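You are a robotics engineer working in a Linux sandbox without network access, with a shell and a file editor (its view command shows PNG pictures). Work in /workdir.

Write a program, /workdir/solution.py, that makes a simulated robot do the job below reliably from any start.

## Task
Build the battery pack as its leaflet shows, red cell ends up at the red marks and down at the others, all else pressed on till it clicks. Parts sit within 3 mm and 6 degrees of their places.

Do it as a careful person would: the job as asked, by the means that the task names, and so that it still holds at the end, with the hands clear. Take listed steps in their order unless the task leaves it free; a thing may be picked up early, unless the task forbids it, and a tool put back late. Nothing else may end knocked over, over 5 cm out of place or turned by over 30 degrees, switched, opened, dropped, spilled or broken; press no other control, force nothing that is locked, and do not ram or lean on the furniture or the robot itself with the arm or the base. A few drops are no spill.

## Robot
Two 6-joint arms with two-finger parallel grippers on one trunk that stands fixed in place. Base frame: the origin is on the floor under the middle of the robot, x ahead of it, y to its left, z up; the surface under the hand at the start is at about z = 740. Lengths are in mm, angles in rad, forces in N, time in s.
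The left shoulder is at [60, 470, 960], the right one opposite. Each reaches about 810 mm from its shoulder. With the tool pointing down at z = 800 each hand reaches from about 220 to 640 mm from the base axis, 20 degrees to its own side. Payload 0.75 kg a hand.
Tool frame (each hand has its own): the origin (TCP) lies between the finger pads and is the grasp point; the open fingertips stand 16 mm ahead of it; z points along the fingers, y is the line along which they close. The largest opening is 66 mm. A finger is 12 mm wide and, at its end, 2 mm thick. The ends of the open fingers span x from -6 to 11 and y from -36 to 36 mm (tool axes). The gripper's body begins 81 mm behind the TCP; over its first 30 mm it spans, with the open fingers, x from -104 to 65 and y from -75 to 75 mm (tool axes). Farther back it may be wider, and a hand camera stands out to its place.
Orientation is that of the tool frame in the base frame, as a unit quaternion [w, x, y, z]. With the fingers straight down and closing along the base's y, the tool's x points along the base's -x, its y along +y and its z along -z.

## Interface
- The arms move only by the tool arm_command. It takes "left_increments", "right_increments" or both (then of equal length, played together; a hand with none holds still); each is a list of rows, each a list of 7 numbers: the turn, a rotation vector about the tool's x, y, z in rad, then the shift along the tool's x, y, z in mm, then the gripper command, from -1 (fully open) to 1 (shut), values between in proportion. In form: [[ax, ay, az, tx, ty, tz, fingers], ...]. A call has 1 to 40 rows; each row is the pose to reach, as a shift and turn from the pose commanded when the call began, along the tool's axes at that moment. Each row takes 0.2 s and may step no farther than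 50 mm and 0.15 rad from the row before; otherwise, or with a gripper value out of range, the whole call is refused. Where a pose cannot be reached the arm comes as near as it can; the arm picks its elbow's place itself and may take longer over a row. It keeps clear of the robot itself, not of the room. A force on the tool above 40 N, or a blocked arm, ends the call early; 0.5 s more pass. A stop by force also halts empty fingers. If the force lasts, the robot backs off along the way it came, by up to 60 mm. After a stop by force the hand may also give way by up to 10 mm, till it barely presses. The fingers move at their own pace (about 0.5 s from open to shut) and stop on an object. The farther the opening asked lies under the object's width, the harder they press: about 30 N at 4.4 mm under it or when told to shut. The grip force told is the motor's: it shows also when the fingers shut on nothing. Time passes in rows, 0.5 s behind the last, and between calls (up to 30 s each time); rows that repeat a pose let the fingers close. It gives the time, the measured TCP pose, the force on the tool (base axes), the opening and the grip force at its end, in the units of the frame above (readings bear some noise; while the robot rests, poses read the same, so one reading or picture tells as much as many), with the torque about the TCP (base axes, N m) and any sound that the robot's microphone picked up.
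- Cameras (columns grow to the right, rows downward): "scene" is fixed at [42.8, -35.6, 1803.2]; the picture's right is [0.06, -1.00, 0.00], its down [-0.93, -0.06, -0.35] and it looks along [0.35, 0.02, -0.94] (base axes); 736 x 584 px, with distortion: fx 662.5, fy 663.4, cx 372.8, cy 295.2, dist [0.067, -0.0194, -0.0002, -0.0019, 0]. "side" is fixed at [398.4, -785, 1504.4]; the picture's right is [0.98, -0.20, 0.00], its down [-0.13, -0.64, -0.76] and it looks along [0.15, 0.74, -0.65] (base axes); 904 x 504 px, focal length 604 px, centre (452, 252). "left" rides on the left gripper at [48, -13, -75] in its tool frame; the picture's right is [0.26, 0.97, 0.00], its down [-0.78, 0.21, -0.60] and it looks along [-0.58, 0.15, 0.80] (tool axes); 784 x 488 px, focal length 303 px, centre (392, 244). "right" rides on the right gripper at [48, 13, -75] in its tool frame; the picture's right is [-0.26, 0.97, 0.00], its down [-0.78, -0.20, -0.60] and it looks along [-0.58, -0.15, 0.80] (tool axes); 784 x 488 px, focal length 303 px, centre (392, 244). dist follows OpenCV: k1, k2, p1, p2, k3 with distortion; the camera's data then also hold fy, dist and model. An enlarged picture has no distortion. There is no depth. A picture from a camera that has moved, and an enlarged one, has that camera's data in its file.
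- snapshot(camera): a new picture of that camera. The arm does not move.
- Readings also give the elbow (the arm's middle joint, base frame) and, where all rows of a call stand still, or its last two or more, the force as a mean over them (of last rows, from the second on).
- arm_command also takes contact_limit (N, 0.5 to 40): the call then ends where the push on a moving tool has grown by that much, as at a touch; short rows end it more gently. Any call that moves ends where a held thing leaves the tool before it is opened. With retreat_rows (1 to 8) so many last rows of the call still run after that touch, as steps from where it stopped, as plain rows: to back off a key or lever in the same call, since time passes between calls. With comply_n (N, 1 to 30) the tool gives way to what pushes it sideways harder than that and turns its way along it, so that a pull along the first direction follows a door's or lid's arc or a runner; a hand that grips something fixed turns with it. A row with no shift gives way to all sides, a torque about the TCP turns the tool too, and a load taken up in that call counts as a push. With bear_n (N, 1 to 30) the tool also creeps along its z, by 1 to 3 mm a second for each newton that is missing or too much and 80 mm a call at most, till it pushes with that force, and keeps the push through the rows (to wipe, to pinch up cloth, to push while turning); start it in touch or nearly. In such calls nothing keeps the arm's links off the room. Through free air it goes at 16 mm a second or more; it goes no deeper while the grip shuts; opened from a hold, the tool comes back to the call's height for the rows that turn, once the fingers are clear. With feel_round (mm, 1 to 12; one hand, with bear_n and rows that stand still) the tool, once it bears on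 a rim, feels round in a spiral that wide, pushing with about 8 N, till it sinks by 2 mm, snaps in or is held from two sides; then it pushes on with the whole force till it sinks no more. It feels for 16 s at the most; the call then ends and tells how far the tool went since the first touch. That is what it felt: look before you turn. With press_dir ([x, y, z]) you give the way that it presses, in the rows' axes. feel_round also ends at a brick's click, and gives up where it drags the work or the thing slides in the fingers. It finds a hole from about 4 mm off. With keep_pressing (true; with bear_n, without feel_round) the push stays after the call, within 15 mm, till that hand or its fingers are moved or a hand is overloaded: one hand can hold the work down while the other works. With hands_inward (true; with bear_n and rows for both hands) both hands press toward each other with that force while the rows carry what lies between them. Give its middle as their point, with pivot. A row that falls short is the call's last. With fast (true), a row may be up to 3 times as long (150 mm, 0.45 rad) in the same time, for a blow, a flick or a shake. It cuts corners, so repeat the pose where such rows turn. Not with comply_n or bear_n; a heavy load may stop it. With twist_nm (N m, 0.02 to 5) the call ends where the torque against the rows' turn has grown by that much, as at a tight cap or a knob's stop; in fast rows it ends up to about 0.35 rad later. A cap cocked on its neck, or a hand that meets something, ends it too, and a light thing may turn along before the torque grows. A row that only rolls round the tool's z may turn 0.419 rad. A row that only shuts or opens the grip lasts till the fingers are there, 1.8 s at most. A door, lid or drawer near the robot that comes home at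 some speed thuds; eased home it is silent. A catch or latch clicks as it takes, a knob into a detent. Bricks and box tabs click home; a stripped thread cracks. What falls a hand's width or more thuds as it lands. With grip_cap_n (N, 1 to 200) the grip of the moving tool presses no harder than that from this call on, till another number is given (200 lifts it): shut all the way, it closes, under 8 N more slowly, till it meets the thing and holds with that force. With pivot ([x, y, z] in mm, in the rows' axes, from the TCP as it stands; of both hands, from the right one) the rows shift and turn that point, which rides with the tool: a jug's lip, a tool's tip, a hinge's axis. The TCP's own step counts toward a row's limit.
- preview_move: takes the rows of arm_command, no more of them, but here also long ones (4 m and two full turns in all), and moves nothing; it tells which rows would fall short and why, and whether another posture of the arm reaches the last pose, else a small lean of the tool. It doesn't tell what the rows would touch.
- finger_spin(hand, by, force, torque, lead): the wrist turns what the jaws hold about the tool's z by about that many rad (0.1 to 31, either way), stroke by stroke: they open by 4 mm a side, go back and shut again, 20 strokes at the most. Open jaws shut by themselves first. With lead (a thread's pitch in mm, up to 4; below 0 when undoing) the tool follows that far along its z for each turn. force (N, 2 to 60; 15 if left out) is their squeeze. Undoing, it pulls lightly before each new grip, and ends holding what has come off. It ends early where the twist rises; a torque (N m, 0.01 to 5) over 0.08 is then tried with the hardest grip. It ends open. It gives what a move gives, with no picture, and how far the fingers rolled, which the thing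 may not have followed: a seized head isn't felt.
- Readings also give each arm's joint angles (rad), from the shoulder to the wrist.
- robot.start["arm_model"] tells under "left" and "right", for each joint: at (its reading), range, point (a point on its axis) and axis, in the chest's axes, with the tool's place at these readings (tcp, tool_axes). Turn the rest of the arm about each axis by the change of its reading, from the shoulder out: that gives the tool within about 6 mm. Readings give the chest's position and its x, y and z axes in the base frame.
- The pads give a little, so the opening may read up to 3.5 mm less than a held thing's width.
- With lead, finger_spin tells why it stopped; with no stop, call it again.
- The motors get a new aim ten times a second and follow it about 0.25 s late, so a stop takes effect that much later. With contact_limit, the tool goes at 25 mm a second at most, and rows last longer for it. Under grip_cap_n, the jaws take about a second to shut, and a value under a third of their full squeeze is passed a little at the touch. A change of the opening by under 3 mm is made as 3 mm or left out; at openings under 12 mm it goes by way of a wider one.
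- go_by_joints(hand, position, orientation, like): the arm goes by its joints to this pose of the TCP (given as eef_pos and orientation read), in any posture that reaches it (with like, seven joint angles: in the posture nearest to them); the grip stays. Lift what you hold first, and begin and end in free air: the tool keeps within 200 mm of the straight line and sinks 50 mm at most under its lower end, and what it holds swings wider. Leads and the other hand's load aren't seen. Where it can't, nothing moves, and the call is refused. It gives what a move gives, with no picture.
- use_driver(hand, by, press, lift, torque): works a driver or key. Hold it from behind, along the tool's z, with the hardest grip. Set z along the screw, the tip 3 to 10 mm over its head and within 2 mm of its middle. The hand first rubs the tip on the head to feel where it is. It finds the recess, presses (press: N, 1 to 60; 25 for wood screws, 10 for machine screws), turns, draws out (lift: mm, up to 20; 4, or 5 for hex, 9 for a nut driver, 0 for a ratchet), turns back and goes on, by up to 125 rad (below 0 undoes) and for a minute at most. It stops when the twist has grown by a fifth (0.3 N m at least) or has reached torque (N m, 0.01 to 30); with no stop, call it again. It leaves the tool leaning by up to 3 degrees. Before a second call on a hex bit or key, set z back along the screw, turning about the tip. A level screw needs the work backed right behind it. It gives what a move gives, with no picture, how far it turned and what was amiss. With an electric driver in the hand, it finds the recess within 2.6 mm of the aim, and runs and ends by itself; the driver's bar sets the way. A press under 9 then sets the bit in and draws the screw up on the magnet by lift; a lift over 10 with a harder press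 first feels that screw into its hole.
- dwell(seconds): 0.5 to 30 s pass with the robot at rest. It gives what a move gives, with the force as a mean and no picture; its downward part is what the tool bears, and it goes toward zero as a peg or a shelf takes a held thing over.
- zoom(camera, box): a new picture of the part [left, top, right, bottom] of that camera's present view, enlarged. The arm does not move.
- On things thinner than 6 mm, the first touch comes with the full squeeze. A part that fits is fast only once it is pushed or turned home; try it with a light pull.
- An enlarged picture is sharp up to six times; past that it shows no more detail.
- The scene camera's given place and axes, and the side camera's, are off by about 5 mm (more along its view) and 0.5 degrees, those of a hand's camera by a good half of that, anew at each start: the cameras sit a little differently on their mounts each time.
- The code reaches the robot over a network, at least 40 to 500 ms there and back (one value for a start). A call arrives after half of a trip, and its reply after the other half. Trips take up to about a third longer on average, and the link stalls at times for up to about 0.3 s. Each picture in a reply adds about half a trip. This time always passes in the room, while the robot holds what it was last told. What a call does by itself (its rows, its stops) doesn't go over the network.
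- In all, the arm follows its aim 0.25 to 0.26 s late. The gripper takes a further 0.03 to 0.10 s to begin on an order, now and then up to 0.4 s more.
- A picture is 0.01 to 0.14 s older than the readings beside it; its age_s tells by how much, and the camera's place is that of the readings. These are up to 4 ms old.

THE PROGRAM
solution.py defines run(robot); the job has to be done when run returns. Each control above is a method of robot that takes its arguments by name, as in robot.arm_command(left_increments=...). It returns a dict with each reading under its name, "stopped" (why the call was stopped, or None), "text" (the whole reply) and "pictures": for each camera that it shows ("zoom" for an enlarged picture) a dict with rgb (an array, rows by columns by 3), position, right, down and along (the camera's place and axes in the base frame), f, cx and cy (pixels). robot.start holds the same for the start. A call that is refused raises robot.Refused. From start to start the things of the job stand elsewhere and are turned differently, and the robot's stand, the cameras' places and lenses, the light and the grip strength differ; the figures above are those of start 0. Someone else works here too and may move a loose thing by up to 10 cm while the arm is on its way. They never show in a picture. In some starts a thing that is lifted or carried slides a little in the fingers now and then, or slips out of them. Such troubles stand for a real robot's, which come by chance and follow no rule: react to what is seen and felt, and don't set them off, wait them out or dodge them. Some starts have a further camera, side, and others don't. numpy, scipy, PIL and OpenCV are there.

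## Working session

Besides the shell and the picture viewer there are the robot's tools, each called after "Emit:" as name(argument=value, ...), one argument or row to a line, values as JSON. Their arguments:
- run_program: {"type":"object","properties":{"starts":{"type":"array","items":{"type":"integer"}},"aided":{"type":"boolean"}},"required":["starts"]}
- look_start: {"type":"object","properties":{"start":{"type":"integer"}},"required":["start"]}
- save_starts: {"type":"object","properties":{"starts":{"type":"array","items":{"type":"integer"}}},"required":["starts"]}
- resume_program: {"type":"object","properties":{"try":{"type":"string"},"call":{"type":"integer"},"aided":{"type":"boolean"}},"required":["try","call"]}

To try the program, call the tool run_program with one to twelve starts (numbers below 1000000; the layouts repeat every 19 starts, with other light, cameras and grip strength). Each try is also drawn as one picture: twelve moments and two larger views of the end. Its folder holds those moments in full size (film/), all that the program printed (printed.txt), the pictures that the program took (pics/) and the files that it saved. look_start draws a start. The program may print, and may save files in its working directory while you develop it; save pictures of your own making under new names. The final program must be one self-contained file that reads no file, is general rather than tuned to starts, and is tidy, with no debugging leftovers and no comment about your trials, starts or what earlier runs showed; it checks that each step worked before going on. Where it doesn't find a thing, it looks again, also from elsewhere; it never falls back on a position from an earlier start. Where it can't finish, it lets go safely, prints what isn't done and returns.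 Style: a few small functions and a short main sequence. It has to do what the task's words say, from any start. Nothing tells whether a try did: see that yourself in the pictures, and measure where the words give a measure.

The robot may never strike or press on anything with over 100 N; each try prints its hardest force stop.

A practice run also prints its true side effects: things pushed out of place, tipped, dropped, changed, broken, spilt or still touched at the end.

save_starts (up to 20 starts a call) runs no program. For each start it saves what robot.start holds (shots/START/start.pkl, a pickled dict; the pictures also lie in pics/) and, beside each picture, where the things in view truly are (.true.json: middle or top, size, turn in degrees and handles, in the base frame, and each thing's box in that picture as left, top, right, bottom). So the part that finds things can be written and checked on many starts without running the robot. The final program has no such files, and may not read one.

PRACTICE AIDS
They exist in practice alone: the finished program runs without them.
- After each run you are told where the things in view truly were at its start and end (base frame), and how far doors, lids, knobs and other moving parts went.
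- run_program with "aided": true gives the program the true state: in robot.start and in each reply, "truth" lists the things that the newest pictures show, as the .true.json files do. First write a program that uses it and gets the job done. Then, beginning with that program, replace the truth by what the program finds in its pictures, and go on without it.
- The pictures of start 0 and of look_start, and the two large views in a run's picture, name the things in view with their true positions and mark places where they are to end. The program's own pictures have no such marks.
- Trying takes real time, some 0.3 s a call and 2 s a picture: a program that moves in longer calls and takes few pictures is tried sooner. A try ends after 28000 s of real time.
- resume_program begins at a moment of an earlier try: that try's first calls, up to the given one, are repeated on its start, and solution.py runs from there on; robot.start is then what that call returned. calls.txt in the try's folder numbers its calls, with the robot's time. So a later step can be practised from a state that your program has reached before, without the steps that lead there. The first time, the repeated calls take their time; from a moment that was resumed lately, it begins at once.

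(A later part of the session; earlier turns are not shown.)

```bash
cd /workdir; cat src/c_parts.py src/d_scene.py
```

```text
# ---------------------------------------------------------------- the parts

TABLE, MAT = 740, 751
TIP = np.array([3.6, 0, 16])  # middle of the fingertips' edge, in the tool frame
UPRIGHT, ON_HEAD = np.eye(4), pose(X * np.pi)
ON_X, ON_Y = pose(Y * np.pi / 2), pose(X * np.pi / 2)


class Kind:
    """A kind of part: its shape, how it can lie, the turns that leave it alike, and how it can be held.

    A pinch is a point between two faces, their normal and their distance.
    Lead is how far the part goes into its seat, leeway how far off it may meet it, drop how high
    over it it may be let go, and stand how high the tray holds it.
    """

    def __init__(self, name, shape, colour, rests, turns=1, pinches=(), lead=0, leeway=1, drop=0, stand=0):
        self.name, self.shape, self.colour, self.rests = name, shape, colour, rests
        self.lead, self.leeway, self.drop, self.stand = lead, leeway, drop, stand
        self.stable = [rest for rest in rests if abs(rest[2, 2]) < .5 or turns != 2]
        self.corners = shape.corners()
        self.middle = (self.corners.min(0) + self.corners.max(0)) / 2
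        self.size = np.ptp(self.corners, axis=0)
        self.turns = np.array([pose(Z * 2 * np.pi * k / turns) for k in range(turns)])
        grips = []
        for (point, axis, width), pitch, side, depth in itertools.product(
                pinches, np.arange(0, 360, 7.5) * DEG, (1, -1), (5, 2.5, 0, -2)):
            ahead = pose(axis * pitch)[:3, :3] @ np.roll(axis, 1)
            R = np.c_[np.cross(side * axis, ahead), side * axis, ahead]
            grips.append((pose(R, point + depth * ahead - R @ TIP), width, depth))
        self.grips, self.widths, self.depths = (np.array([grip[i] for grip in grips]) for i in range(3))
        self.merits = self.depths / 10

    def held_by(self, grips, widths, merits):
        """The same kind with other grips."""
        kind = copy.copy(self)
        kind.grips, kind.widths, kind.merits = np.array(grips), np.array(widths), np.array(merits)
        return kind

    def askew(self, T):
        """The same kind with all grips that catch a part lying at T, also those that meet it off square."""
        top, sets = apply(T, self.corners)[:, 2].max(), []
        pivots = np.array([pose(at=TIP - depth * Z) for depth in self.depths])
        for a, b in itertools.product(np.arange(-30, 31, 10) * DEG, repeat=2):
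            grips, off = self.grips @ pivots @ pose((a, 0, b)) @ inv(pivots), np.hypot(a, b)
            up = T[2] @ grips
            upper_tip = up @ np.r_[TIP, 1] + abs(up[:, 1]) * self.widths / 2
            keep = (up[:, 2] < -.2) & (abs(up[:, 1]) < .4) & (upper_tip < top - 2) & (off < 37 * DEG)
            sets.append((grips[keep], self.widths[keep] + 2 * round(6 * off), self.merits[keep] - 2.5 * off))
        return self.held_by(*map(np.concatenate, zip(*sets)))

    def nearest_turn(self, T, like):
        """Of the poses that look the same as T, the one nearest to another."""
        poses = T @ self.turns
        return poses[(poses[:, :3, :3] * like[:3, :3]).sum((1, 2)).argmax()]

    def lying(self, turn, x, y, ground):
        """The pose with this turn that has its middle over (x, y) and rests on the ground."""
        middle = apply(turn, self.middle)
        return shift(x - middle[0], y - middle[1], ground - apply(turn, self.corners)[:, 2].min()) @ turn


def plug(name, colour, size, pins, extra=NOTHING, rests=(ON_X, ON_Y, UPRIGHT, ON_HEAD)):
    """A small block with pins under it."""
    w, d, h = size
    pinches = [(Z * h / 2, X, w), (Z * h / 2, Y, d), (Z * (h - 8) / 2, Z, h + 8)]
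    return Kind(name, box(w, d, 0, h, 1).dyed(colour) + pins + extra, colour, rests, 2, pinches, 8, .6)


def blades(apart, width):
    blade = solid(rect(.5, .55 * width, -8), rect(1.2, width, -6), rect(1.2, width, 0))
    return row(blade, (apart / 2,), (-apart / 2,))


def socket(x, colour, apart, width):
    mouths = row(mark(rect(3.65, width + 2.3, 12.1)), (apart / 2,), (-apart / 2,))
    return (box(21.1, 21.1, 1.6, 12.1).dyed(colour) + mouths).at(shift(x))


POSTS = (-57, 10), (57, -4)
HOLES = [(21 * i, y) for i in range(-2, 3) for y in (-10.5, 10.5)]
HOLDER = Kind("holder", box(130, 54, 0, 44.7, 3).dyed("black") + row(mark(circle(20.2, 44.7)), *HOLES)
              + row(mark(rect(8.85, 5.2, 44.9)), *[(21 * i, -23.2) for i in range(-2, 3)])
              + mark(rect(88.5, 23, 27.2)).at(shift(z=21.8) @ ON_Y)
              + row(rod((7.75, 44.7), (7.75, 70)) + rod((3.75, 70), (3.75, 74.8), (1.5, 76.2), n=12), *POSTS),
              "black", [UPRIGHT], 1, [(Z * 34, Y, 54)])
CELL = Kind("cell", rod((16.8, -32.5), (18.4, -31.7), (18.4, 22.6)).dyed("green") + mark(circle(13.2, 32.5)).at(ON_HEAD)
            + rod((18.5, 22.6), (18.5, 31.8), (16.9, 32.6)).dyed("red") + mark(circle(7.4, 32.7, 12)),
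            "green", [UPRIGHT, ON_HEAD, ON_Y], 24, [(Z * z, X, 18.4) for z in (-22, 0, 22)], 40, drop=22)
BOARD = Kind("board", box(122.2, 43.8, 0, 1.6) + row(mark(circle(4.9, 1.6, 12)), *POSTS)
             + socket(-34, "yellow", 8.9, 5.2) + socket(0, "black", 12, 8) + socket(34, "white", 8, 4.2),
             "yellow", [UPRIGHT], 1, [(Z * 10.5, Y, 21)], 6.2, .8, stand=10)
FUSE = plug("fuse", "yellow", (19, 10.2, 13), blades(8.9, 5.2))
BLOCK = plug("terminal block", "black", (26, 30, 21), blades(12, 8), row(mark(rect(2, 22.4, 21)), (-8,), (0,), (8,)))
GAUGE = plug("gauge", "white", (16, 24, 20), blades(8, 4.2), row(mark(rect(7.2, 3.2, 20)), *[(0, y) for y in (-7.5, -2.5, 2.5, 7.5)]))
BUTTON = plug("button", "black", (14, 22, 9), solid(rect(3.6, 9.6, -8), rect(6, 12, -6.8), rect(6, 12, 0)).dyed("black"))
LID = Kind("lid", box(130, 54.2, 0, 56.4).dyed("yellow") + row(box(79.2, 4.7, 56.4, 60.2), (0, 22.4), (0, -22.4))
           + mark(rect(29, 33, 56.4)) + row(mark(rect(18.4, 27.4, 56.4)), (34,)) + row(mark(rect(6.4, 13.4, 56.4)), (54,), (-54,))
           + row(mark(rect(60.4, 2.9, 27.2)).at(ON_Y), *[(0, 0, z) for z in (11.5, 16.5, 21.5)]),
           "yellow", [UPRIGHT], 1, [(Z * 46, Y, 54)], 30)
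# ---------------------------------------------------------------- the table, as the scene camera shows it

# log red/green, log blue/green and log brightness, each against the mat's, and their spreads
COLOURS = dict(mat=(0, 0, -.1, .09, .08, .3), wood=(.38, -.4, 0, .07, .09, .25), white=(.22, -.15, .48, .06, .07, .2),
               black=(.22, -.12, -.65, .06, .07, .45), yellow=(.38, -.88, .05, .12, .2, .4),
               green=(-.45, -.4, -.4, .25, .15, .35), red=(1.2, -.15, -.3, .35, .15, .35))
GRID = np.stack(np.meshgrid(np.arange(170., 800, 2), np.arange(-520., 520, 2), indexing="ij"), -1)
TRUNK = np.float32(np.where(abs(GRID[..., 1]) < 370, 852 * (GRID[..., 0] < 180), 900 * (GRID[..., 0] < 190)))
RAIL, FIXTURE = 22, 20  # how high the tray's end rails and its rings and stands are, over the mat


def cell_of(points):
    """Where points lie in the grid of the height maps."""
    return ((np.asarray(points)[..., :2] - GRID[0, 0]) / 2 + .5).astype(int).clip(0, np.array(GRID.shape[:2]) - 1)


def heights_at(heights, points):
    at = cell_of(points)
    return heights[at[..., 0], at[..., 1]]


def with_shape(heights, shape):
    """A height map with a shape put on it."""
    heights = heights.copy()
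    for corners, _, _ in shape.solids:
        layer = cv2.fillConvexPoly(np.zeros_like(heights), cv2.convexHull(cell_of(corners)[:, ::-1].astype(np.int32)),
                                   float(corners[:, 2].max()))
        np.maximum(heights, layer, out=heights)
    return heights


def grown(image, radius):
    return cv2.dilate(image, cv2.getStructuringElement(cv2.MORPH_ELLIPSE, (2 * radius + 1,) * 2))


def opened(mask, size):
    return cv2.morphologyEx(mask.astype(np.uint8), cv2.MORPH_OPEN, np.ones((size, size)))


def hull_of(mask, least):
    """The convex hull round all patches of a mask that have so many pixels."""
    _, labels, stats, _ = cv2.connectedComponentsWithStats(mask)
    points = cv2.findNonZero(mask * (stats[labels, cv2.CC_STAT_AREA] >= least))
    return np.zeros_like(mask) if points is None else cv2.fillConvexPoly(np.zeros_like(mask), cv2.convexHull(points), 1)


def panorama(robot):
    """The work area in one picture, put together from enlarged ones."""
    whole = View(robot.snapshot(camera="scene")["pictures"]["scene"])
    uv = whole.project(list(itertools.product((220, 730), (-450, 450), (TABLE, TABLE + 80))))
    low, high, tile = uv.min(0).clip(0), uv.max(0).clip(None, whole.size), whole.size // 4
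    counts = np.ceil((high - low - 6) / (tile - 6)).astype(int)
    corners = itertools.product(*(np.linspace(a, b, n).astype(int) for a, b, n in zip(low, high - tile, counts)))
    return stitch([robot.zoom(camera="scene", box=np.r_[corner, corner + tile].tolist())["pictures"]["zoom"]
                   for corner in corners])


def stitch(tiles):
    f = tiles[0]["f"]
    spans = np.array([(np.outer((0, 1), tile["rgb"].shape[1::-1]) - (tile["cx"], tile["cy"])) * f / tile["f"] for tile in tiles])
    low = spans.min((0, 1))
    width, height = (spans.max((0, 1)) - low).astype(int)
    rgb = np.full((height, width, 3), 110, np.uint8)
    for tile, span in zip(tiles, spans):
        k = f / tile["f"]
        cv2.warpAffine(tile["rgb"], np.c_[k * np.eye(2), span[0] - low + (k - 1) / 2], (width, height), rgb,
                       cv2.INTER_LINEAR, cv2.BORDER_TRANSPARENT)
    return dict(tiles[0], rgb=rgb, cx=-low[0], cy=-low[1])


def colour_odds(rgb, mat):
    """For each colour, how likely each pixel has it."""
    tone = np.log((cv2.blur(rgb, (3, 3)) + np.float32(10)) / (np.float32(mat) + 10))
    traits = tone[..., 0] - tone[..., 1], tone[..., 2] - tone[..., 1], tone.mean(2).clip(-1)
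    odds = {name: (1 + sum(((t - c[i]) / c[i + 3]) ** 2 for i, t in enumerate(traits)) / 6) ** -4 for name, c in COLOURS.items()}
    total = sum(odds.values()) + .005
    return {name: o / total for name, o in odds.items()}


def level(T):
    """The nearest pose that stands on the mat."""
    return pose(Z * twist(T)[2], (*T[:2, 3], MAT))


def shapes(things):
    return sum((thing.shape() for thing in things), NOTHING)


class Thing:
    def __init__(self, kind, T):
        self.kind, self.T = kind, T

    def shape(self):
        return self.kind.shape.at(self.T)

    def middle(self):
        return apply(self.T, self.kind.middle)


class Survey:
    """One look over the table: the ground, the fixtures on it, and a search for parts."""

    def __init__(self, picture, correction):
        self.view = View(picture, correction @ camera_pose(picture))
        plan = self.plan(self.view.rgb, MAT).astype(float)
        self.mat_colour = np.median(plan[(plan[..., 2] > 1.15 * plan[..., 0]) & (plan[..., 1] > 1.1 * plan[..., 0])], 0)
        odds = colour_odds(self.plan(self.view.rgb, MAT), self.mat_colour)
        _, labels, stats, _ = cv2.connectedComponentsWithStats(opened(odds["mat"] > .6, 3))
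        middle, size, angle = cv2.minAreaRect(GRID[labels == 1 + stats[1:, cv2.CC_STAT_AREA].argmax()].astype(np.float32))
        tray = pose(Z * (angle + 90 * (size[0] < size[1])) * DEG, (*middle, 0))
        self.ground = with_shape(np.full(GRID.shape[:2], TABLE, np.float32), box(max(size), min(size) + 4, 0, MAT).at(tray))
        rails = row(box(14, min(size) + 8, 0, MAT + RAIL), (max(size) / 2 + 6,), (-max(size) / 2 - 6,))
        wood = opened(colour_odds(self.plan(self.view.rgb, MAT + FIXTURE / 2), self.mat_colour)["wood"] > .5, 2)
        wood = cv2.morphologyEx(wood, cv2.MORPH_CLOSE, np.ones((7, 7))) * (-grown(-self.ground, 10) == MAT)
        leaflet = hull_of(opened(odds["white"] > .5, 2) * (self.ground == TABLE) * (GRID[..., 0] > middle[0]), 400)
        self.fixed = with_shape(np.maximum(self.ground + FIXTURE * wood + 4 * np.cumsum(leaflet, 0, np.float32), TRUNK), rails.at(tray))
        dark = (odds["black"] + odds["mat"] > .4) & (self.ground == TABLE)
        self.table = (leaflet + opened(dark, 20) == 0) & (abs(GRID[..., 0] - 480) < 240) & (abs(GRID[..., 1] - middle[1]) < max(size) / 2 + 110)
        self.odds = colour_odds(self.view.rgb, self.mat_colour)

    def plan(self, image, height):
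        """The picture laid onto the grid at some height."""
        points = np.dstack([GRID, np.full(GRID.shape[:2], height)])
        return cv2.remap(cv2.blur(image, (3, 3)), self.view.project(points).astype(np.float32), None, cv2.INTER_LINEAR)

    def blobs(self, kind, taken, count):
        """The likeliest places of patches with the kind's colour and size."""
        patch = np.vstack([corners for corners, _, colour in kind.shape.solids if colour == kind.colour])
        size = np.sort(np.ptp(patch, axis=0))
        height = MAT + size[1] / 2
        odds = -grown(-grown(self.plan(self.odds[kind.colour] * ~taken, height) * self.table, 1), 1)
        inner, outer = (cv2.blur(odds, (int(n) // 2 | 1,) * 2) for n in (.8 * size[1], 1.5 * size[2] + 10))
        score = inner - outer
        tops = np.argwhere((score >= grown(score, int(size[1] / 3))) & (score > .1))
        tops = tops[np.argsort(-score[tuple(tops.T)])[:count]]
        return [np.r_[GRID[i, j], height] for i, j in tops], patch.mean(0)

    def colour_match(self, thing, taken):
        """How well the picture has the thing's colours inside its outline, and not around it."""
        view, shape = self.view.around(thing.middle(), norm(thing.kind.size)), thing.shape()
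        u, v = (self.view.centre - view.centre).round().astype(int)
        window = np.s_[v:v + view.size[1], u:u + view.size[0]]
        canvas, free = view.paint(shape), ~taken[window]
        shares = [self.odds[colour][window][(canvas == i) & free] for i, (_, _, colour) in enumerate(shape.solids) if colour]
        sizes = np.sqrt([share.size for share in shares]) + 1e-6
        inside = sum(share.sum() / size for share, size in zip(shares, sizes)) / sizes.sum()
        inside *= min(2.5 * free[canvas >= 0].sum() / ((canvas >= 0).sum() + 1), 1)
        rim = (grown(np.uint8(canvas >= 0), 7) > grown(np.uint8(canvas >= 0), 2)) & free
        return inside - self.odds[thing.kind.colour][window][rim].sum() / (rim.sum() + 1)

    def examine(self, kind, point, anchor, taken):
        """The best score and pose for a part whose anchor shows at this point."""
        view, results = self.view.around(point, norm(kind.size) + 15), []
        for rest in kind.rests:
            guesses = []
            for turn in yaws(kind, rest):
                T = kind.lying(turn, *point[:2], heights_at(self.ground, point) + kind.stand)
                at = apply(T, anchor)
                guesses.append(pose(at=view.cast(view.project(point), at[2]) - at) @ T)
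            for T, quality in match_resting(view, kind.shape, guesses, 5 + kind.size.max() / 3, 1):
                results.append((quality + self.colour_match(Thing(kind, T), taken), T))
        return max(results, key=lambda result: result[0])

    def find(self, kind, count, others):
        """Up to count parts of a kind that are not among the other things, the clearest first."""
        found, known = [], {}
        while len(found) < count:
            self.view.screen = shapes(others + found)
            taken = grown(self.view.paint(self.view.screen), 3) >= 0
            points, anchor = self.blobs(kind, taken, 8)
            score, T = 0, None
            for point in map(tuple, points):
                if point not in known:
                    known[point] = self.examine(kind, np.array(point), anchor, taken)
                score, T = max((score, T), known[point], key=lambda result: result[0])
                if score > 1.2:
                    break
            if score < .7:
                break
            found.append(Thing(kind, T))
            known = {point: result for point, result in known.items() if norm(point - found[-1].middle()) > 60}
        return found


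def yaws(kind, rest, step=0):
    """The turns about the vertical that a part lying this way may have, so many degrees apart."""
    alike = len(kind.turns) if abs(rest[2, 2]) > .9 else 1
    return [pose(Z * a) @ rest for a in np.arange(0, 2 * np.pi / alike, (step or (15 if kind.size.max() < 100 else 5)) * DEG)]


def match_resting(view, shape, guesses, radius, give):
    """Fit the best few guesses for a resting shape; give is how unsure its height and tilt are."""
    info = spread(np.array([give, give, 10]), np.array([5, 5, give]))
    return [refine([view], shape, T, T, info)[:2] for T in sweep([view], shape, guesses, radius, 3)]
```

```bash
cd /workdir; cat src/e_arm.py src/f_plan.py
```

```text
# ---------------------------------------------------------------- the arms

UPPER, FORE, WRIST = np.array([60., 0, 300]), 300, 199.7
LOW = np.array([-3.05, -1.81, .04, -3.05, -1.83, -3.05])
HIGH = np.array([3.05, 1.22, 3.1, 3.05, 2.19, 3.05])
FLANGE = ON_X[:3, :3]
STIFFNESS = np.array([100, 280, 250, 62, 100, 12])  # of the joints, N m per rad
SAG = .011  # how far the shoulder hangs under its aim, at most, on the way down
PATIENCE = 7  # how far the aim sinks without the tool before that counts as held up


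def about(axis, angles):
    return Rotation.from_rotvec(np.multiply.outer(angles, axis).reshape(-1, 3)).as_matrix().reshape(np.shape(angles) + (3, 3))


def hand_pose(at, heading, lean, roll=0):
    """A tool that leans from straight down toward a heading; with no roll the camera is on its lower side."""
    return pose(about(Z, heading) @ about(Y, np.pi - lean) @ about(Z, roll), at)


def facing(point, heading, lean, roll, distance):
    """A tool that points at a point from some way off; its camera then sees the point clear of the fingers."""
    return hand_pose(point, heading, lean, roll) @ shift(z=-distance)


def aimed(T, point):
    """A tool pose turned about the wrist till it points at a point."""
    wrist = apply(T, -WRIST * Z)
    return pose(np.cross(T[:3, 2], unit(point - wrist)), wrist) @ pose(at=-wrist) @ T


def fingers(width):
    def ring(z, x0, x1, y0, y1):
        return rect(x1 - x0, y1 - y0, z) + [(x0 + x1) / 2, (y0 + y1 + width) / 2, 0]
    middle = ring(-25, -18, 21, 3.8, 17.5)
    finger = solid(middle, ring(16, -1.4, 8.65, 0, 1.5)) + solid(ring(-76, -20, 20, 5, 26), ring(-48, -27, 27, 5, 27), middle)
    return finger + finger.at(np.diag([1, -1, 1, 1]))


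def lattice(*spans):
    return np.array(list(itertools.product(*(np.linspace(a, b, 2 + int((b - a) / (8 if b == 75 else 20))) for a, b in spans))))


BODY = np.vstack([lattice((-20, 19), (-75, 75), (-99, -76)), lattice((-115, -38), (-22, 22), (-140, -97)),
                  lattice((35, 65), (-26, 26), (-93, -70)), lattice((-38, 38), (-35, 35), (-220, -135))])
HAND = np.vstack([BODY, fingers(66).corners()])
NARROW = 14  # the opening of a hand that looks


class Arm:
    """One arm. Poses are true ones: the readings are corrected by what calibration found."""

    def __init__(self, robot, hand):
        self.robot, self.hand, self.side = robot, hand, 1 if hand == "left" else -1
        self.shoulder = np.array([60, 470 * self.side, 960])
        self.errors = np.zeros(12)  # of the joints' zeros, then of the camera's mount
        self.reply, self.opening, self.load, self.heard, self.halted = robot.start, 66, NOTHING, "", False
        self.aim = self.reading()
        self.mount = inv(self.aim) @ camera_pose(robot.start["pictures"][hand])
        self.lens = robot.start["pictures"][hand]
        self.home = hand_pose((290, 540 * self.side, 1000), 0, 0)

    def forward(self, q):
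        q, s = np.moveaxis(q, -1, 0), -self.side
        upper = about(Z, s * q[0]) @ about(Y, q[1])
        fore = upper @ about(Y, q[2] - np.pi / 2)
        T = np.zeros(q.shape[1:] + (4, 4)) + np.eye(4)
        T[..., :3, :3] = fore @ about(X, s * q[3]) @ about(Y, q[4]) @ about(X, s * q[5]) @ FLANGE
        T[..., :3, 3] = self.shoulder + upper @ UPPER + FORE * fore[..., 0] + WRIST * T[..., :3, 2]
        return T

    def inverse(self, T):
        """Joint angles for tool poses, and by how many millimetres the arm could reach farther."""
        wrist, s, upper = T[..., :3, 3] - WRIST * T[..., :3, 2] - self.shoulder, -self.side, norm(UPPER)
        far = norm(wrist, axis=-1)
        waist, rise = np.arctan2(wrist[..., 1], wrist[..., 0]), np.arcsin(wrist[..., 2] / far)
        up, down = (np.arccos(((a * a + far * far - b * b) / (2 * a * far)).clip(-1, 1)) for a, b in ((upper, FORE), (FORE, upper)))
        lift = np.arctan2(UPPER[2], UPPER[0]) - rise - up
        M = about(Y, rise - down) @ about(Z, -waist) @ T[..., :3, :3] @ FLANGE.T
        q = [s * waist, lift, down - rise - lift + np.pi / 2, s * np.arctan2(M[..., 1, 0], -M[..., 2, 0]),
             np.arccos(M[..., 0, 0].clip(-1, 1)), s * np.arctan2(M[..., 0, 1], M[..., 0, 2])]
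        return np.stack(q, -1), upper + FORE - far

    def ease(self, T):
        """How far tool poses are from the arm's limits: 0 is just usable, 1 is comfortable."""
        q, spare = self.inverse(T)
        q = q - self.errors[:6]
        limits = np.minimum(q - LOW, HIGH - q).min(-1)
        return np.min([(spare - 6) / 35, (limits - .08) / .25, (q[..., 4] - .2) / .4], 0).clip(None, 1)

    def reading(self):
        w, x, y, z = self.reply[self.hand + "_orientation"]
        return pose(Rotation.from_quat([x, y, z, w]).as_matrix(), self.reply[self.hand + "_eef_pos"])

    def joints(self):
        return np.delete(self.reply[self.hand + "_joint angles"], 2)

    def width(self):
        return self.reply[self.hand + "_width"]

    def corrected(self, reading, q):
        return reading @ inv(self.forward(q)) @ self.forward(q + self.errors[:6])

    def tool(self):
        return self.corrected(self.reading(), self.joints())

    def camera(self, picture, q):
        return self.corrected(camera_pose(picture) @ inv(self.mount), q) @ self.mount @ untwist(self.errors[6:])

    def look(self, point, radius):
        """An enlarged view of what is within some millimetres of a point."""
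        whole = View(self.lens, self.tool() @ self.mount @ untwist(self.errors[6:]))
        half = (whole.size / whole.size[1] * max(radius * whole.scale(point) * 1.15, 41)).clip(None, whole.size / 2)
        middle = whole.project(point).clip(half, whole.size - half)
        frame = np.r_[middle - half, middle + half].astype(int).tolist()
        picture = self.robot.zoom(camera=self.hand, box=frame)["pictures"]["zoom"]
        view = View(picture, self.camera(picture, self.joints()), self.fingers())
        view.picture, view.fingers = picture, view.screen
        return view

    def fingers(self):
        return fingers(self.width()).at(self.tool())

    def heading(self, point):
        return np.arctan2(*(point - self.shoulder)[1::-1])

    def swing(self, q, tries=3):
        """Go by the joints, in halves where the robot refuses the whole way."""
        T = self.forward(q)
        try:
            self.reply = self.robot.go_by_joints(
                hand=self.hand, position=T[:3, 3].tolist(), like=np.insert(q, 2, 0).tolist(),
                orientation=np.roll(Rotation.from_matrix(T[:3, :3]).as_quat(), 1).tolist())
        except self.robot.Refused:
            if not tries:
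                raise Setback("the way is refused")
            self.swing((self.joints() + q) / 2, tries - 1)
            self.swing(q, tries - 1)
        self.halted = bool(self.reply["stopped"])
        self.aim = self.reading() if self.halted else T

    def travel(self, T, heights):
        """Go to a pose in free air, by way of a higher one where the height map asks for it."""
        start, end = self.joints() + self.errors[:6], self.inverse(T)[0]
        if norm(twist(inv(self.aim) @ self.forward(end - self.errors[:6]))) < 1e-3:
            return
        points, heights = np.vstack([BODY, (fingers(self.opening) + self.load).corners()]), grown(heights, 8)
        for lift in (0, .1, .2, .3, .45):
            via = (start + end) / 2 - np.eye(6)[1] * lift
            room = clearance(self.forward(np.vstack([np.linspace(start, via, 12), np.linspace(via, end, 12)])), points, heights)
            if room.min() > min(25, room[0] - 3, room[-1] - 3):
                break
        for q in [via, end] if lift else [end]:
            self.swing(q - self.errors[:6])
            if self.halted:
                raise Setback(f"the {self.hand} arm was stopped on its way")

    def glide(self, aim, step=30, hold=0, **options):
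        """Command a straight move of at most step millimetres a row, with the fingers at the set opening."""
        move = twist(inv(self.aim) @ aim)
        count = min(int(max(norm(move[:3]) / .12, norm(move[3:]) / step)) + 1, 40 - hold)
        rows = [[*(move * min(k / count, 1)).tolist(), 1 - self.opening / 33] for k in range(1, count + hold + 1)]
        self.reply = self.robot.arm_command(**{self.hand + "_increments": rows}, **options)
        self.halted = bool(self.reply["stopped"]) or "out of reach" in self.reply["text"]
        self.aim = self.reading() if self.halted or "bear_n" in options else aim
        self.heard += self.reply["text"].partition("heard:")[2]
        return self.reply

    def move(self, T, step=30, **options):
        """Go straight to a pose, without making up for friction."""
        return self.glide(self.forward(self.inverse(T)[0] - self.errors[:6]), step, **options)

    def set_fingers(self, opening):
        self.opening = min(opening, 66)
        self.glide(self.aim, hold=2)

    def miss(self, T, point):
        return between(self.tool(), T, point)

    def levers(self, point):
        """How each joint turns the tool and shifts a point that rides with it."""
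        poses = self.forward(self.joints() + self.errors[:6] + 1e-4 * np.eye(7)[:, :6])
        return np.array([between(poses[6], T, point) for T in poses[:6]]).T / 1e-4

    def bend(self, step):
        return self.glide(self.forward(self.inverse(self.aim)[0] + step), 10)

    def sink(self, miss, point, drop, rough):
        """One step down. Shoulder and elbow never turn back, as friction would hold them; fine steps steer by the wrist alone."""
        levers, weights = self.levers(point), np.array([30, 30, 30, 1, 1, 1])
        step = np.linalg.solve(levers, np.r_[np.zeros(5), -drop])
        slack = self.joints()[1] - self.inverse(self.aim)[0][1] - SAG
        if rough:
            least = np.minimum(step, 0) - [1, 0, 0, 1, 1, 1]
            step = lsq_linear(levers * weights[:, None], np.r_[miss[:5], -drop] * weights, (least, np.inf), "bvls").x
        elif norm(miss[3:5]) > .5:
            step[3:] += np.linalg.lstsq(levers[:5, 3:] * weights[:5, None], np.r_[0, 0, 0, .7 * miss[3:5]], rcond=None)[0]
        elif slack < .003:
            return self.glide(raised(self.aim, -drop), 10)
        step[1] += max(slack, 0)
        return self.bend(step)

    def lower(self, T, point=TIP, stop=0, gate=0, tolerance=.8):
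        """Come down to some height over a pose, passing the gate's height only when well over the place.

        Gives the height left, which is more than asked where something holds the tool up.
        """
        waits = lost = 0
        for _ in range(50):
            miss = self.miss(T, point)
            left, side = -miss[5], norm(miss[3:5])
            held_up = lost > PATIENCE and self.reply[self.hand + "_ft_force"][2] > 5.5
            if left < stop + (2 if stop > gate else .6) or held_up or self.halted:
                break
            ahead = left - gate if left > gate - 2 else 2 * left
            drop = min(max(ahead / 3, 2), left - stop + lost / 2, 20)
            if left < gate + .3 or lost > 4 and left < gate + 4:
                miss[:5] = 0
            elif left < gate + 4.5 and side > tolerance and waits < 8:
                drop, waits = 0, waits + 1
            self.sink(miss, point, drop, left > gate + (5 if norm(miss[:3]) > 1.5 * DEG else 18))
            sunk = left + self.miss(T, point)[5]
            lost = max(lost + drop - sunk, 0) / (1 + (sunk > 1))
        return -self.miss(T, point)[5]

    def press(self, point, most):
        """Push straight down, harder and harder, till something snaps."""
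        pushed = np.zeros(6)
        for _ in range(most // 4):
            if "snap" in self.heard or self.halted:
                break
            step = -4 * self.levers(point)[5] / 1000 / STIFFNESS
            self.bend(step)
            pushed += step
        if pushed.any() and not self.halted:
            self.bend(-pushed)
        return "snap" in self.heard

    def rise(self, height):
        """Go straight up: the shoulder's friction is taken up first, so that the tool does not stray."""
        self.glide(self.forward(self.joints() - [0, .035, .008, 0, 0, 0]), 12)
        self.glide(raised(self.aim, height), 12)


def between(now, T, point):
    """The turn, and the shift of a point that rides along, from one pose to another."""
    return np.r_[twist(T @ inv(now))[:3], apply(T, point) - apply(now, point)]


class Setback(Exception):
    """A step did not work out."""


def clearance(tools, points, heights):
    """For each tool pose, how high the lowest of its points is over a height map."""
    to_grid = np.diag([.5, .5, 1, 1]) @ shift(*-GRID[0, 0])
    rows, points = np.float32(to_grid @ tools), np.float32(np.c_[points, np.ones(len(points))].T)
    lowest = [np.zeros(0)]
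    for k in range(0, len(rows), 256):
        i, j, z = (rows[k:k + 256, axis] @ points for axis in range(3))
        lowest.append((z - cv2.remap(heights, j, i, cv2.INTER_NEAREST, borderMode=cv2.BORDER_REPLICATE)).min(1))
    return np.concatenate(lowest)


def calibration_poses(arm, point, heights, count=8):
    """Poses that look at a point with the wrist turned in many ways."""
    poses = np.array([facing(point, arm.heading(point) + a * DEG, lean * DEG, roll * DEG, distance) for a, lean, roll, distance
                      in itertools.product((-50, -25, 0, 25, 50), (20, 35, 50, 65), range(0, 360, 45), (130, 170, 220))])
    poses = poses[(arm.ease(poses) > .2) & (clearance(poses, HAND, grown(heights, 25)) > 25)]
    joints = arm.inverse(poses)[0] * [1, 1, 1, 1, 2, 1]
    chosen = [joints[:, 5].argmin()]
    while len(chosen) < count:
        chosen.append(norm(joints[:, None] - joints[chosen], axis=2).min(1).argmax())
    return poses[sorted(chosen, key=lambda i: joints[i, 5])]


class Shot:
    """Where one picture shows the holder, as seen from the camera."""

    def __init__(self, arm, holder):
        self.arm, self.view, self.q = arm, arm.look(holder.middle(), 75), arm.joints()
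        turned = [holder.T @ pose(Z * a * DEG) for a in range(-8, 9, 2)]
        self.measure(sweep([self.view], HOLDER.shape, turned, 50, 5, self.view.T[:3, :2].T), (4, 3, 2, 1.5, 1, .6, .4))

    def measure(self, guesses, reaches):
        loose = spread(6, 20)
        T, self.quality, info = best_fit(refine([self.view], HOLDER.shape, G, G, loose, reaches) for G in guesses)
        self.seen = inv(self.view.T) @ T
        self.weight = np.linalg.cholesky(inv(inv(info + loose) + inv(spread(.12, .12)))).T

    def miss(self, T):
        return twist(inv(self.arm.camera(self.view.picture, self.q) @ self.seen) @ T)

    def look_again(self, T):
        self.view.T = self.arm.camera(self.view.picture, self.q)
        self.measure([T, self.view.T @ self.seen], (1.5, 1, .6, .4))


def calibrate(arms, holder, heights):
    """Find each arm's joint and camera errors, and the holder's true pose, from many views of the holder."""
    shots = []
    for arm in arms:
        for T in calibration_poses(arm, holder.middle(), heights):
            arm.travel(T, heights)
            shots.append(Shot(arm, holder))
        arm.travel(arm.home, heights)
    first, x = level(holder.T), np.zeros(27)
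    sigma = np.r_[np.tile(np.r_[np.array([.6, .6, .6, 2, 2, 2.5, .3, .3, .3]) * DEG, 2.5, 2.5, 5], 2), 2 * DEG, 15, 15]

    def residuals(x):
        arms[0].errors, arms[1].errors, (yaw, dx, dy) = np.split(x * sigma, [12, 24])
        holder.T = first @ pose(Z * yaw, (dx, dy, 0))
        return np.concatenate([shot.weight @ shot.miss(holder.T) for shot in shots if shot.quality > .5] + [x])

    for loss in ("linear", "soft_l1", "soft_l1"):
        x = least_squares(residuals, x, loss=loss, f_scale=2, max_nfev=50).x
        residuals(x)
        for shot in shots:
            shot.look_again(holder.T)
    for arm in arms:
        if sum(shot.arm is arm and shot.quality > .5 and norm(shot.miss(holder.T)[3:]) < 2 for shot in shots) < 6:
            arms[0].errors = arms[1].errors = np.zeros(12)
            raise Setback(f"the {arm.hand} camera's views of the holder disagree")
# ---------------------------------------------------------------- choosing grips

PLAY = 4  # how far each open finger stands off the part
NEVER = -np.inf


def raised(T, height):
    T = np.array(T)
    T[..., 2, 3] += height
    return T


@functools.cache
def finger_points(width):
    shut, wide = fingers(width), fingers(min(width + 2 * PLAY, 66))
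    points = np.vstack([shut.edges[::2, :3], wide.edges[::2, :3]])
    return np.vstack([points[points[:, 2] > 8], points[points[:, 2] <= 8][::3], wide.corners()])


def overhead(tools, kind, grips, ceiling):
    """The tool poses, raised till hand and part are clear of everything on the table."""
    parts = tools @ inv(grips)
    lowest = np.minimum((BODY @ tools[..., 2, :3, None])[..., 0].min(-1) + tools[..., 2, 3],
                        (kind.corners @ parts[..., 2, :3, None])[..., 0].min(-1) + parts[..., 2, 3])
    return raised(tools, (ceiling - lowest).clip(20))


class Options:
    """Poses of a part at one end of a move, with a score for each arm, pose and grip.

    Gaps tell how far over a pose the fingers have to stay.
    """

    def __init__(self, kind, poses, scores, gaps):
        self.kind, self.poses, self.scores, self.gaps = kind, poses, scores, gaps

    def best(self):
        """The best score for each arm and grip."""
        return self.scores.max(1)

    def joined(self, other, count):
        """For each of so many places, the best score of a move between it and the other end."""
        return (self.scores + other.best()[:, None]).max((0, 2)).reshape(count, -1).max(1)


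class Room:
    """What is in the way of a hand, as height maps with narrow and wide margins, and the tool poses that failed."""

    def __init__(self, arms, heights, failed=()):
        self.arms, self.heights, self.failed = arms, heights, failed
        self.ceiling = heights[abs(GRID[..., 0] - 415) < 215].max() + 22
        self.narrow, self.fair, self.wide = (grown(heights, r) for r in (1, 3, 8))

    def rate(self, kind, places, wanted=True, slack=0):
        """The options for holding a part at any of these places."""
        poses = (np.reshape(places, (-1, 1, 4, 4)) @ kind.turns).reshape(-1, 4, 4)
        tools = poses[:, None] @ kind.grips
        scores, gaps = np.full((len(self.arms),) + tools.shape[:2], NEVER), np.zeros(tools.shape[:2])
        usable = wanted & (tools[..., 2, 2] < -.2) & (abs(tools[..., 2, 1]) < (.14 if kind is CELL else .6))
        for width in np.unique(kind.widths):
            index = np.argwhere(usable & (kind.widths == width))
            T = tools[tuple(index.T)]
            above = overhead(T, kind, kind.grips[index[:, 1]], self.ceiling)
            ease = np.array([np.minimum(arm.ease(T), arm.ease(above) + .15)
                             - 9 * (abs(arm.inverse(T)[0] - arm.inverse(above)[0]).max(-1) > 1.2) for arm in self.arms])
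            keep = ease.max(0) > 0
            index, T, ease, points = index[keep], T[keep], ease[:, keep], finger_points(width)
            gap = (1 - np.minimum(clearance(T, points, self.narrow), clearance(T, BODY, self.fair) - 4)).clip(0)
            keep = gap <= slack
            index, T, ease, gap = index[keep], raised(T[keep], gap[keep]), ease[:, keep], gap[keep]
            score = (1.5 * np.sqrt(ease.clip(0)) - gap / 15 - .5 * T[:, 2, 2] - 3 * T[:, 2, 1] ** 2 + kind.merits[index[:, 1]]
                     + clearance(T, points, self.fair).clip(-6, 3) / 8 + clearance(T, BODY, self.wide).clip(-10, 25) / 35)
            for F in self.failed:
                alike = (((T[:, :3, :3] * F[:3, :3]).sum((1, 2)) - 1) / 2).clip(0) ** 8
                score -= 1.5 * alike * (norm(T[:, :3, 3] - F[:3, 3], axis=1) < 30)
            scores[(slice(None), *index.T)] = np.where(ease > 0, score, NEVER)
            gaps[tuple(index.T)] = gap
        return Options(kind, poses, scores, gaps)

    def ways_to_take(self, thing):
        """The options for taking a part up somehow, kept to the best few hundred grips."""
        for kind in (thing.kind, thing.kind.askew(thing.T)):
            scores = self.rate(kind, thing.T).best().max(0)
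            if scores.max() > 2.2:
                break
        best = np.argsort(-scores)[:300]
        return self.rate(kind.held_by(kind.grips[best], kind.widths[best], kind.merits[best]), thing.T)

    def free_places(self, kind, barred):
        """For each way that a part may lie, the roomiest places on the mat: to the right, in the middle and to the left."""
        distance = 2 * cv2.distanceTransform(np.uint8((self.heights == MAT) & ~barred), cv2.DIST_L2, 5)
        spots, places = GRID[::6, ::6][distance[::6, ::6] > 10], []
        low, high = kind.corners.min(0), kind.corners.max(0)
        for turn in (turn for rest in kind.stable for turn in yaws(kind, rest, 30)):
            poses = np.array([kind.lying(turn, 0, 0, MAT)] * len(spots))
            poses[:, :2, 3] += spots
            room = clearance(np.diag([1, 1, 0, 1]) @ poses, lattice(*zip(low, high)), -distance)
            for y in (-200, -30, 140):
                fit = (room > 10) & (abs(spots[:, 1] - y) < 90)
                if fit.any():
                    places.append(poses[fit][(room.clip(0, 45) - abs(spots[:, 0] - 410) / 8)[fit].argmax()])
        return places


class Plan:
    """An arm and its grip for one move, and the part's pose at both ends as that grip takes it."""

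    def __init__(self, arms, thing, here, there, final=True):
        total = here.best() + there.best()
        a, g = np.unravel_index(total.argmax(), total.shape)
        i, j = here.scores[a, :, g].argmax(), there.scores[a, :, g].argmax()
        self.thing, self.final, self.score, self.arm = thing, final, total[a, g], arms[a]
        self.grip, self.width = here.kind.grips[g], here.kind.widths[g]
        self.start, self.end, self.gap = here.poses[i], there.poses[j], there.gaps[j, g]


def relay(thing, room, barred, there=None):
    """A move that lays a part down on a free place, where it can be taken up in a way that suits the options there."""
    here, places = room.ways_to_take(thing), np.array(room.free_places(thing.kind, barred) or [thing.T])
    inward, onward = (room.rate(end.kind, places, end.best().max(0) > NEVER).joined(end, len(places))
                      for end in (here, there or here))
    onward = onward.clip(0)
    best = (inward + onward + 2 * np.minimum(inward, onward)).argmax()
    plan = Plan(room.arms, thing, here, room.rate(here.kind, places[best]), False)
    plan.score = min(inward[best], onward[best]) - 2
    return plan
```

```bash
cd /workdir; cat src/g_job.py
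```

```text
# ---------------------------------------------------------------- what is where

STEPS = ([(CELL, shift(x, y, 36.5)) for x, y in HOLES if x % 42 == 0]
         + [(CELL, shift(x, y, 36.5) @ ON_HEAD) for x, y in HOLES if x % 42]
         + [(BOARD, shift(z=70)), (FUSE, shift(-34, 0, 82.1)), (BLOCK, shift(0, 0, 82.1)), (GAUGE, shift(34, 0, 82.1)),
            (LID, shift(z=44.3)), (BUTTON, shift(-54, 0, 100.7)), (BUTTON, shift(54, 0, 100.7))])
BASES = {CELL: HOLDER, BOARD: HOLDER, FUSE: BOARD, BLOCK: BOARD, GAUGE: BOARD, LID: HOLDER, BUTTON: LID}
HIGH_GROUND = np.maximum(TRUNK, MAT + 85)


class Bench:
    """The arms, the holder with what is built onto it, and the loose parts."""

    def __init__(self, robot):
        self.robot, self.arms = robot, [Arm(robot, "left"), Arm(robot, "right")]
        self.survey, self.built, self.loose, self.failed = None, [], [], []

    def things(self, *without):
        return [thing for thing in [self.holder] + self.built + self.loose if thing not in without]

    def heights(self, *without):
        return with_shape(self.survey.fixed, shapes(self.things(*without))) if self.survey else HIGH_GROUND

    def room(self, *without):
        return Room(self.arms, self.heights(*without), self.failed)

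    def other(self, arm):
        return self.arms[arm is self.arms[0]]

    def base(self, kind):
        return next(thing for thing in self.things() if thing.kind is BASES[kind])

    def pack(self):
        """The holder with all that is built onto it, in the holder's frame."""
        return shapes([self.holder] + self.built).at(inv(self.holder.T))

    def move_pack(self, move):
        for thing in [self.holder] + self.built:
            thing.T = move @ thing.T

    def park(self, *arms):
        for arm in arms:
            arm.travel(arm.home, self.heights())
            if arm.opening != NARROW:
                arm.set_fingers(NARROW)

    def get_ready(self):
        """Find the holder, and calibrate the arms and the scene camera on it."""
        self.park(*self.arms)
        survey = Survey(panorama(self.robot), np.eye(4))
        found = survey.find(HOLDER, 1, [])
        if not found:
            raise Setback("the holder is not in sight")
        self.holder, seen = found[0], level(found[0].T)
        calibrate(self.arms, self.holder, np.maximum(survey.fixed, HIGH_GROUND))
        self.correction, self.site = self.holder.T @ inv(seen), self.holder.T
        self.take_stock()

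    def take_stock(self):
        """Look over the table for the pack and for all parts that are not yet in it."""
        self.survey, self.loose = Survey(panorama(self.robot), self.correction), []
        pack, T = self.pack(), level(self.holder.T)
        view = self.survey.view.around(self.holder.middle(), 200)
        turned = [T @ pose(Z * a * DEG) for a in range(-45, 46, 5)]
        here, there = (best_fit(match_resting(view, pack, guesses, radius, 1)) for guesses, radius in (([T], 5), (turned, 120)))
        if there[1] > here[1] + .1:
            self.move_pack(level(there[0]) @ inv(self.holder.T))
        for kind in (LID, BOARD, CELL, BLOCK, FUSE, GAUGE, BUTTON):
            missing = sum(step[0] is kind for step in STEPS[len(self.built):])
            self.loose += self.survey.find(kind, missing, self.things())

    # ---- choosing moves

    def barred(self, *things):
        """Where nothing is to be laid down: round the holder's own place, behind it, and near these things."""
        along, across, _ = np.moveaxis(apply(inv(self.site), np.dstack([GRID, GRID[..., 0] * 0])), -1, 0)
        barred = (abs(along) < 105) & (across > -50)
        for thing in things:
            barred |= norm(GRID - thing.middle()[:2], axis=2) < 150
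        return barred

    def plan(self, things, goal):
        """The best move that brings one of these parts to the goal, or nearer to it."""
        kind = things[0].kind
        there = self.room(*things[:kind is HOLDER]).rate(kind, goal, slack=kind.drop)
        plans = [Plan(self.arms, thing, self.room(thing).rate(kind, thing.T, there.best().max(0) > NEVER), there)
                 for thing in things]
        for thing in things:
            if max(plan.score for plan in plans) < 3:
                plans.append(relay(thing, self.room(thing), self.barred(), there))
        return max(plans, key=lambda plan: plan.score)

    def blockers(self, thing):
        """The things that have to go before a part can be taken."""
        def ease(*without):
            return self.room(thing, *without).ways_to_take(thing).scores.max()
        near = [other for other in [self.holder] * (not self.built) + self.loose
                if other is not thing and norm(other.middle() - thing.middle()) < 220]
        enough = min(ease(*near) - .4, 1.2)
        for other in list(near):
            if ease(*(t for t in near if t is not other)) >= enough:
                near.remove(other)
        return near

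    def cut_off(self):
        """The parts that the grown pack would bar the way to."""
        later = Room(self.arms, with_shape(self.survey.fixed, box(130, 54, 0, 108).at(self.site)))
        bare = Room(self.arms, self.survey.fixed)
        return [thing for thing in self.loose if norm(thing.middle() - self.site[:3, 3]) < 200
                and later.ways_to_take(thing).scores.max() < min(1.2, bare.ways_to_take(thing).scores.max() - .4)]

    def lookouts(self, watcher, spot, tool):
        """Two poses, as far apart as may be, from which a hand sees a spot and keeps clear of the other hand."""
        poses = np.array([facing(spot, watcher.heading(spot) + watcher.side * a * DEG, 45 * DEG, 0, distance)
                          for a in range(30, -46, -15) for distance in (150, 200, 240)])
        busy = cKDTree(np.vstack([apply(raised(tool, height), HAND) for height in (0, 40, 80)]))
        apart = np.array([busy.query(apply(T, HAND))[0].min() for T in poses])
        good = (watcher.ease(poses) > 0) & (clearance(poses, HAND, grown(self.heights(), 8)) > 15)
        good &= apart >= min(45, apart[good].max(initial=0))
        if not good.any():
            raise Setback("there is no place to watch from")
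        nearest = [group[ok][0] for group, ok in zip(poses.reshape(-1, 3, 4, 4), good.reshape(-1, 3)) if ok.any()]
        return [nearest[0], nearest[-1]]

    # ---- looking from near by

    def locate(self, thing, view):
        """Find a resting part in a hand camera's view."""
        kind, middle = thing.kind, thing.middle()
        view.screen += shapes(self.things(thing))
        fits = [(T, quality + .04) for T, quality in match_resting(view, kind.shape, [thing.T], 12, 3)]
        for rest in kind.rests * (len(kind.turns) == 2):
            guesses = [kind.lying(turn, *middle[:2], heights_at(self.survey.ground, middle)) for turn in yaws(kind, rest)]
            fits += match_resting(view, kind.shape, guesses, 15, 3)
        T, quality = best_fit(fits)
        if quality < .45:
            raise Setback(f"the {kind.name} is not where it was")
        thing.T = kind.nearest_turn(T, thing.T)
        return quality

    def screen(self, views, things):
        """Tell the views of both hands what may hide things from them. The first view is the working hand's."""
        for view in views:
            view.screen = views[0].fingers + view.fingers + shapes(things)

    def find_pack(self, views):
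        """Correct the pack's place by views of it."""
        self.screen(views, self.loose)
        pack, T = self.pack(), self.holder.T
        guesses = [T] + sweep(views, pack, [level(T) @ pose(Z * a * DEG) for a in range(-6, 7, 2)], 15, 2)
        found, quality, _ = best_fit(refine(views, pack, G, level(G), ON_THE_MAT) for G in guesses)
        if quality < .3:
            raise Setback("the holder is not where it was")
        self.move_pack(found @ inv(T))

    def find_part(self, views, thing, play):
        """Fit a part that is thought to be at its pose, but may have moved within some play."""
        self.screen(views, self.things(thing))
        shape, T, (guesses, axes, info) = thing.kind.shape, thing.T, play
        guesses = [T] + sweep(views, shape, guesses, 10, 3, axes)
        thing.T, quality, _ = best_fit(refine(views, shape, G, T, info) for G in guesses)
        return quality

    def sight(self, views, thing, play):
        """Find a part and the pack under it in views from both hands. Gives the share of the part's edges found."""
        base, prior = self.base(thing.kind), thing.T
        self.find_pack(views)
        self.find_part(views, thing, play)
        self.screen(views, self.things(thing, base))
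        pair = [Thing(base.kind, base.T), thing]
        upright = level(self.holder.T) @ inv(self.holder.T) @ base.T
        share = line_up(views, pair, [(upright, ON_THE_MAT), (prior, play[2])])
        self.move_pack(pair[0].T @ inv(base.T))
        return share


ON_THE_MAT = spread(np.array([.4, .4, 3]), np.array([4, 4, 1]))


def in_fingers(tool, T):
    """The play of a part held at T: the poses it may have turned to, the ways it may slide, and how sure its pose is."""
    tip = apply(tool, TIP)
    turned = [pose(tool[:3, 1] * a * DEG, tip) @ pose(at=-tip) @ T for a in range(-36, 37, 3)]
    return turned, tool[:3, [0, 2]].T, spread(np.array([3, 12, 3]), np.array([6, 1.5, 6]), tool[:3, :3])


def in_seat(T):
    """The play of a part that was let go at T: it may lean or stand proud."""
    leaning = [T @ pose(axis * a * DEG) for axis in (X, Y) for a in (0, -12, -6, 6, 12)]
    return leaning, (T[:3, 1], Z), spread(6, np.array([3, 3, 6]))
```

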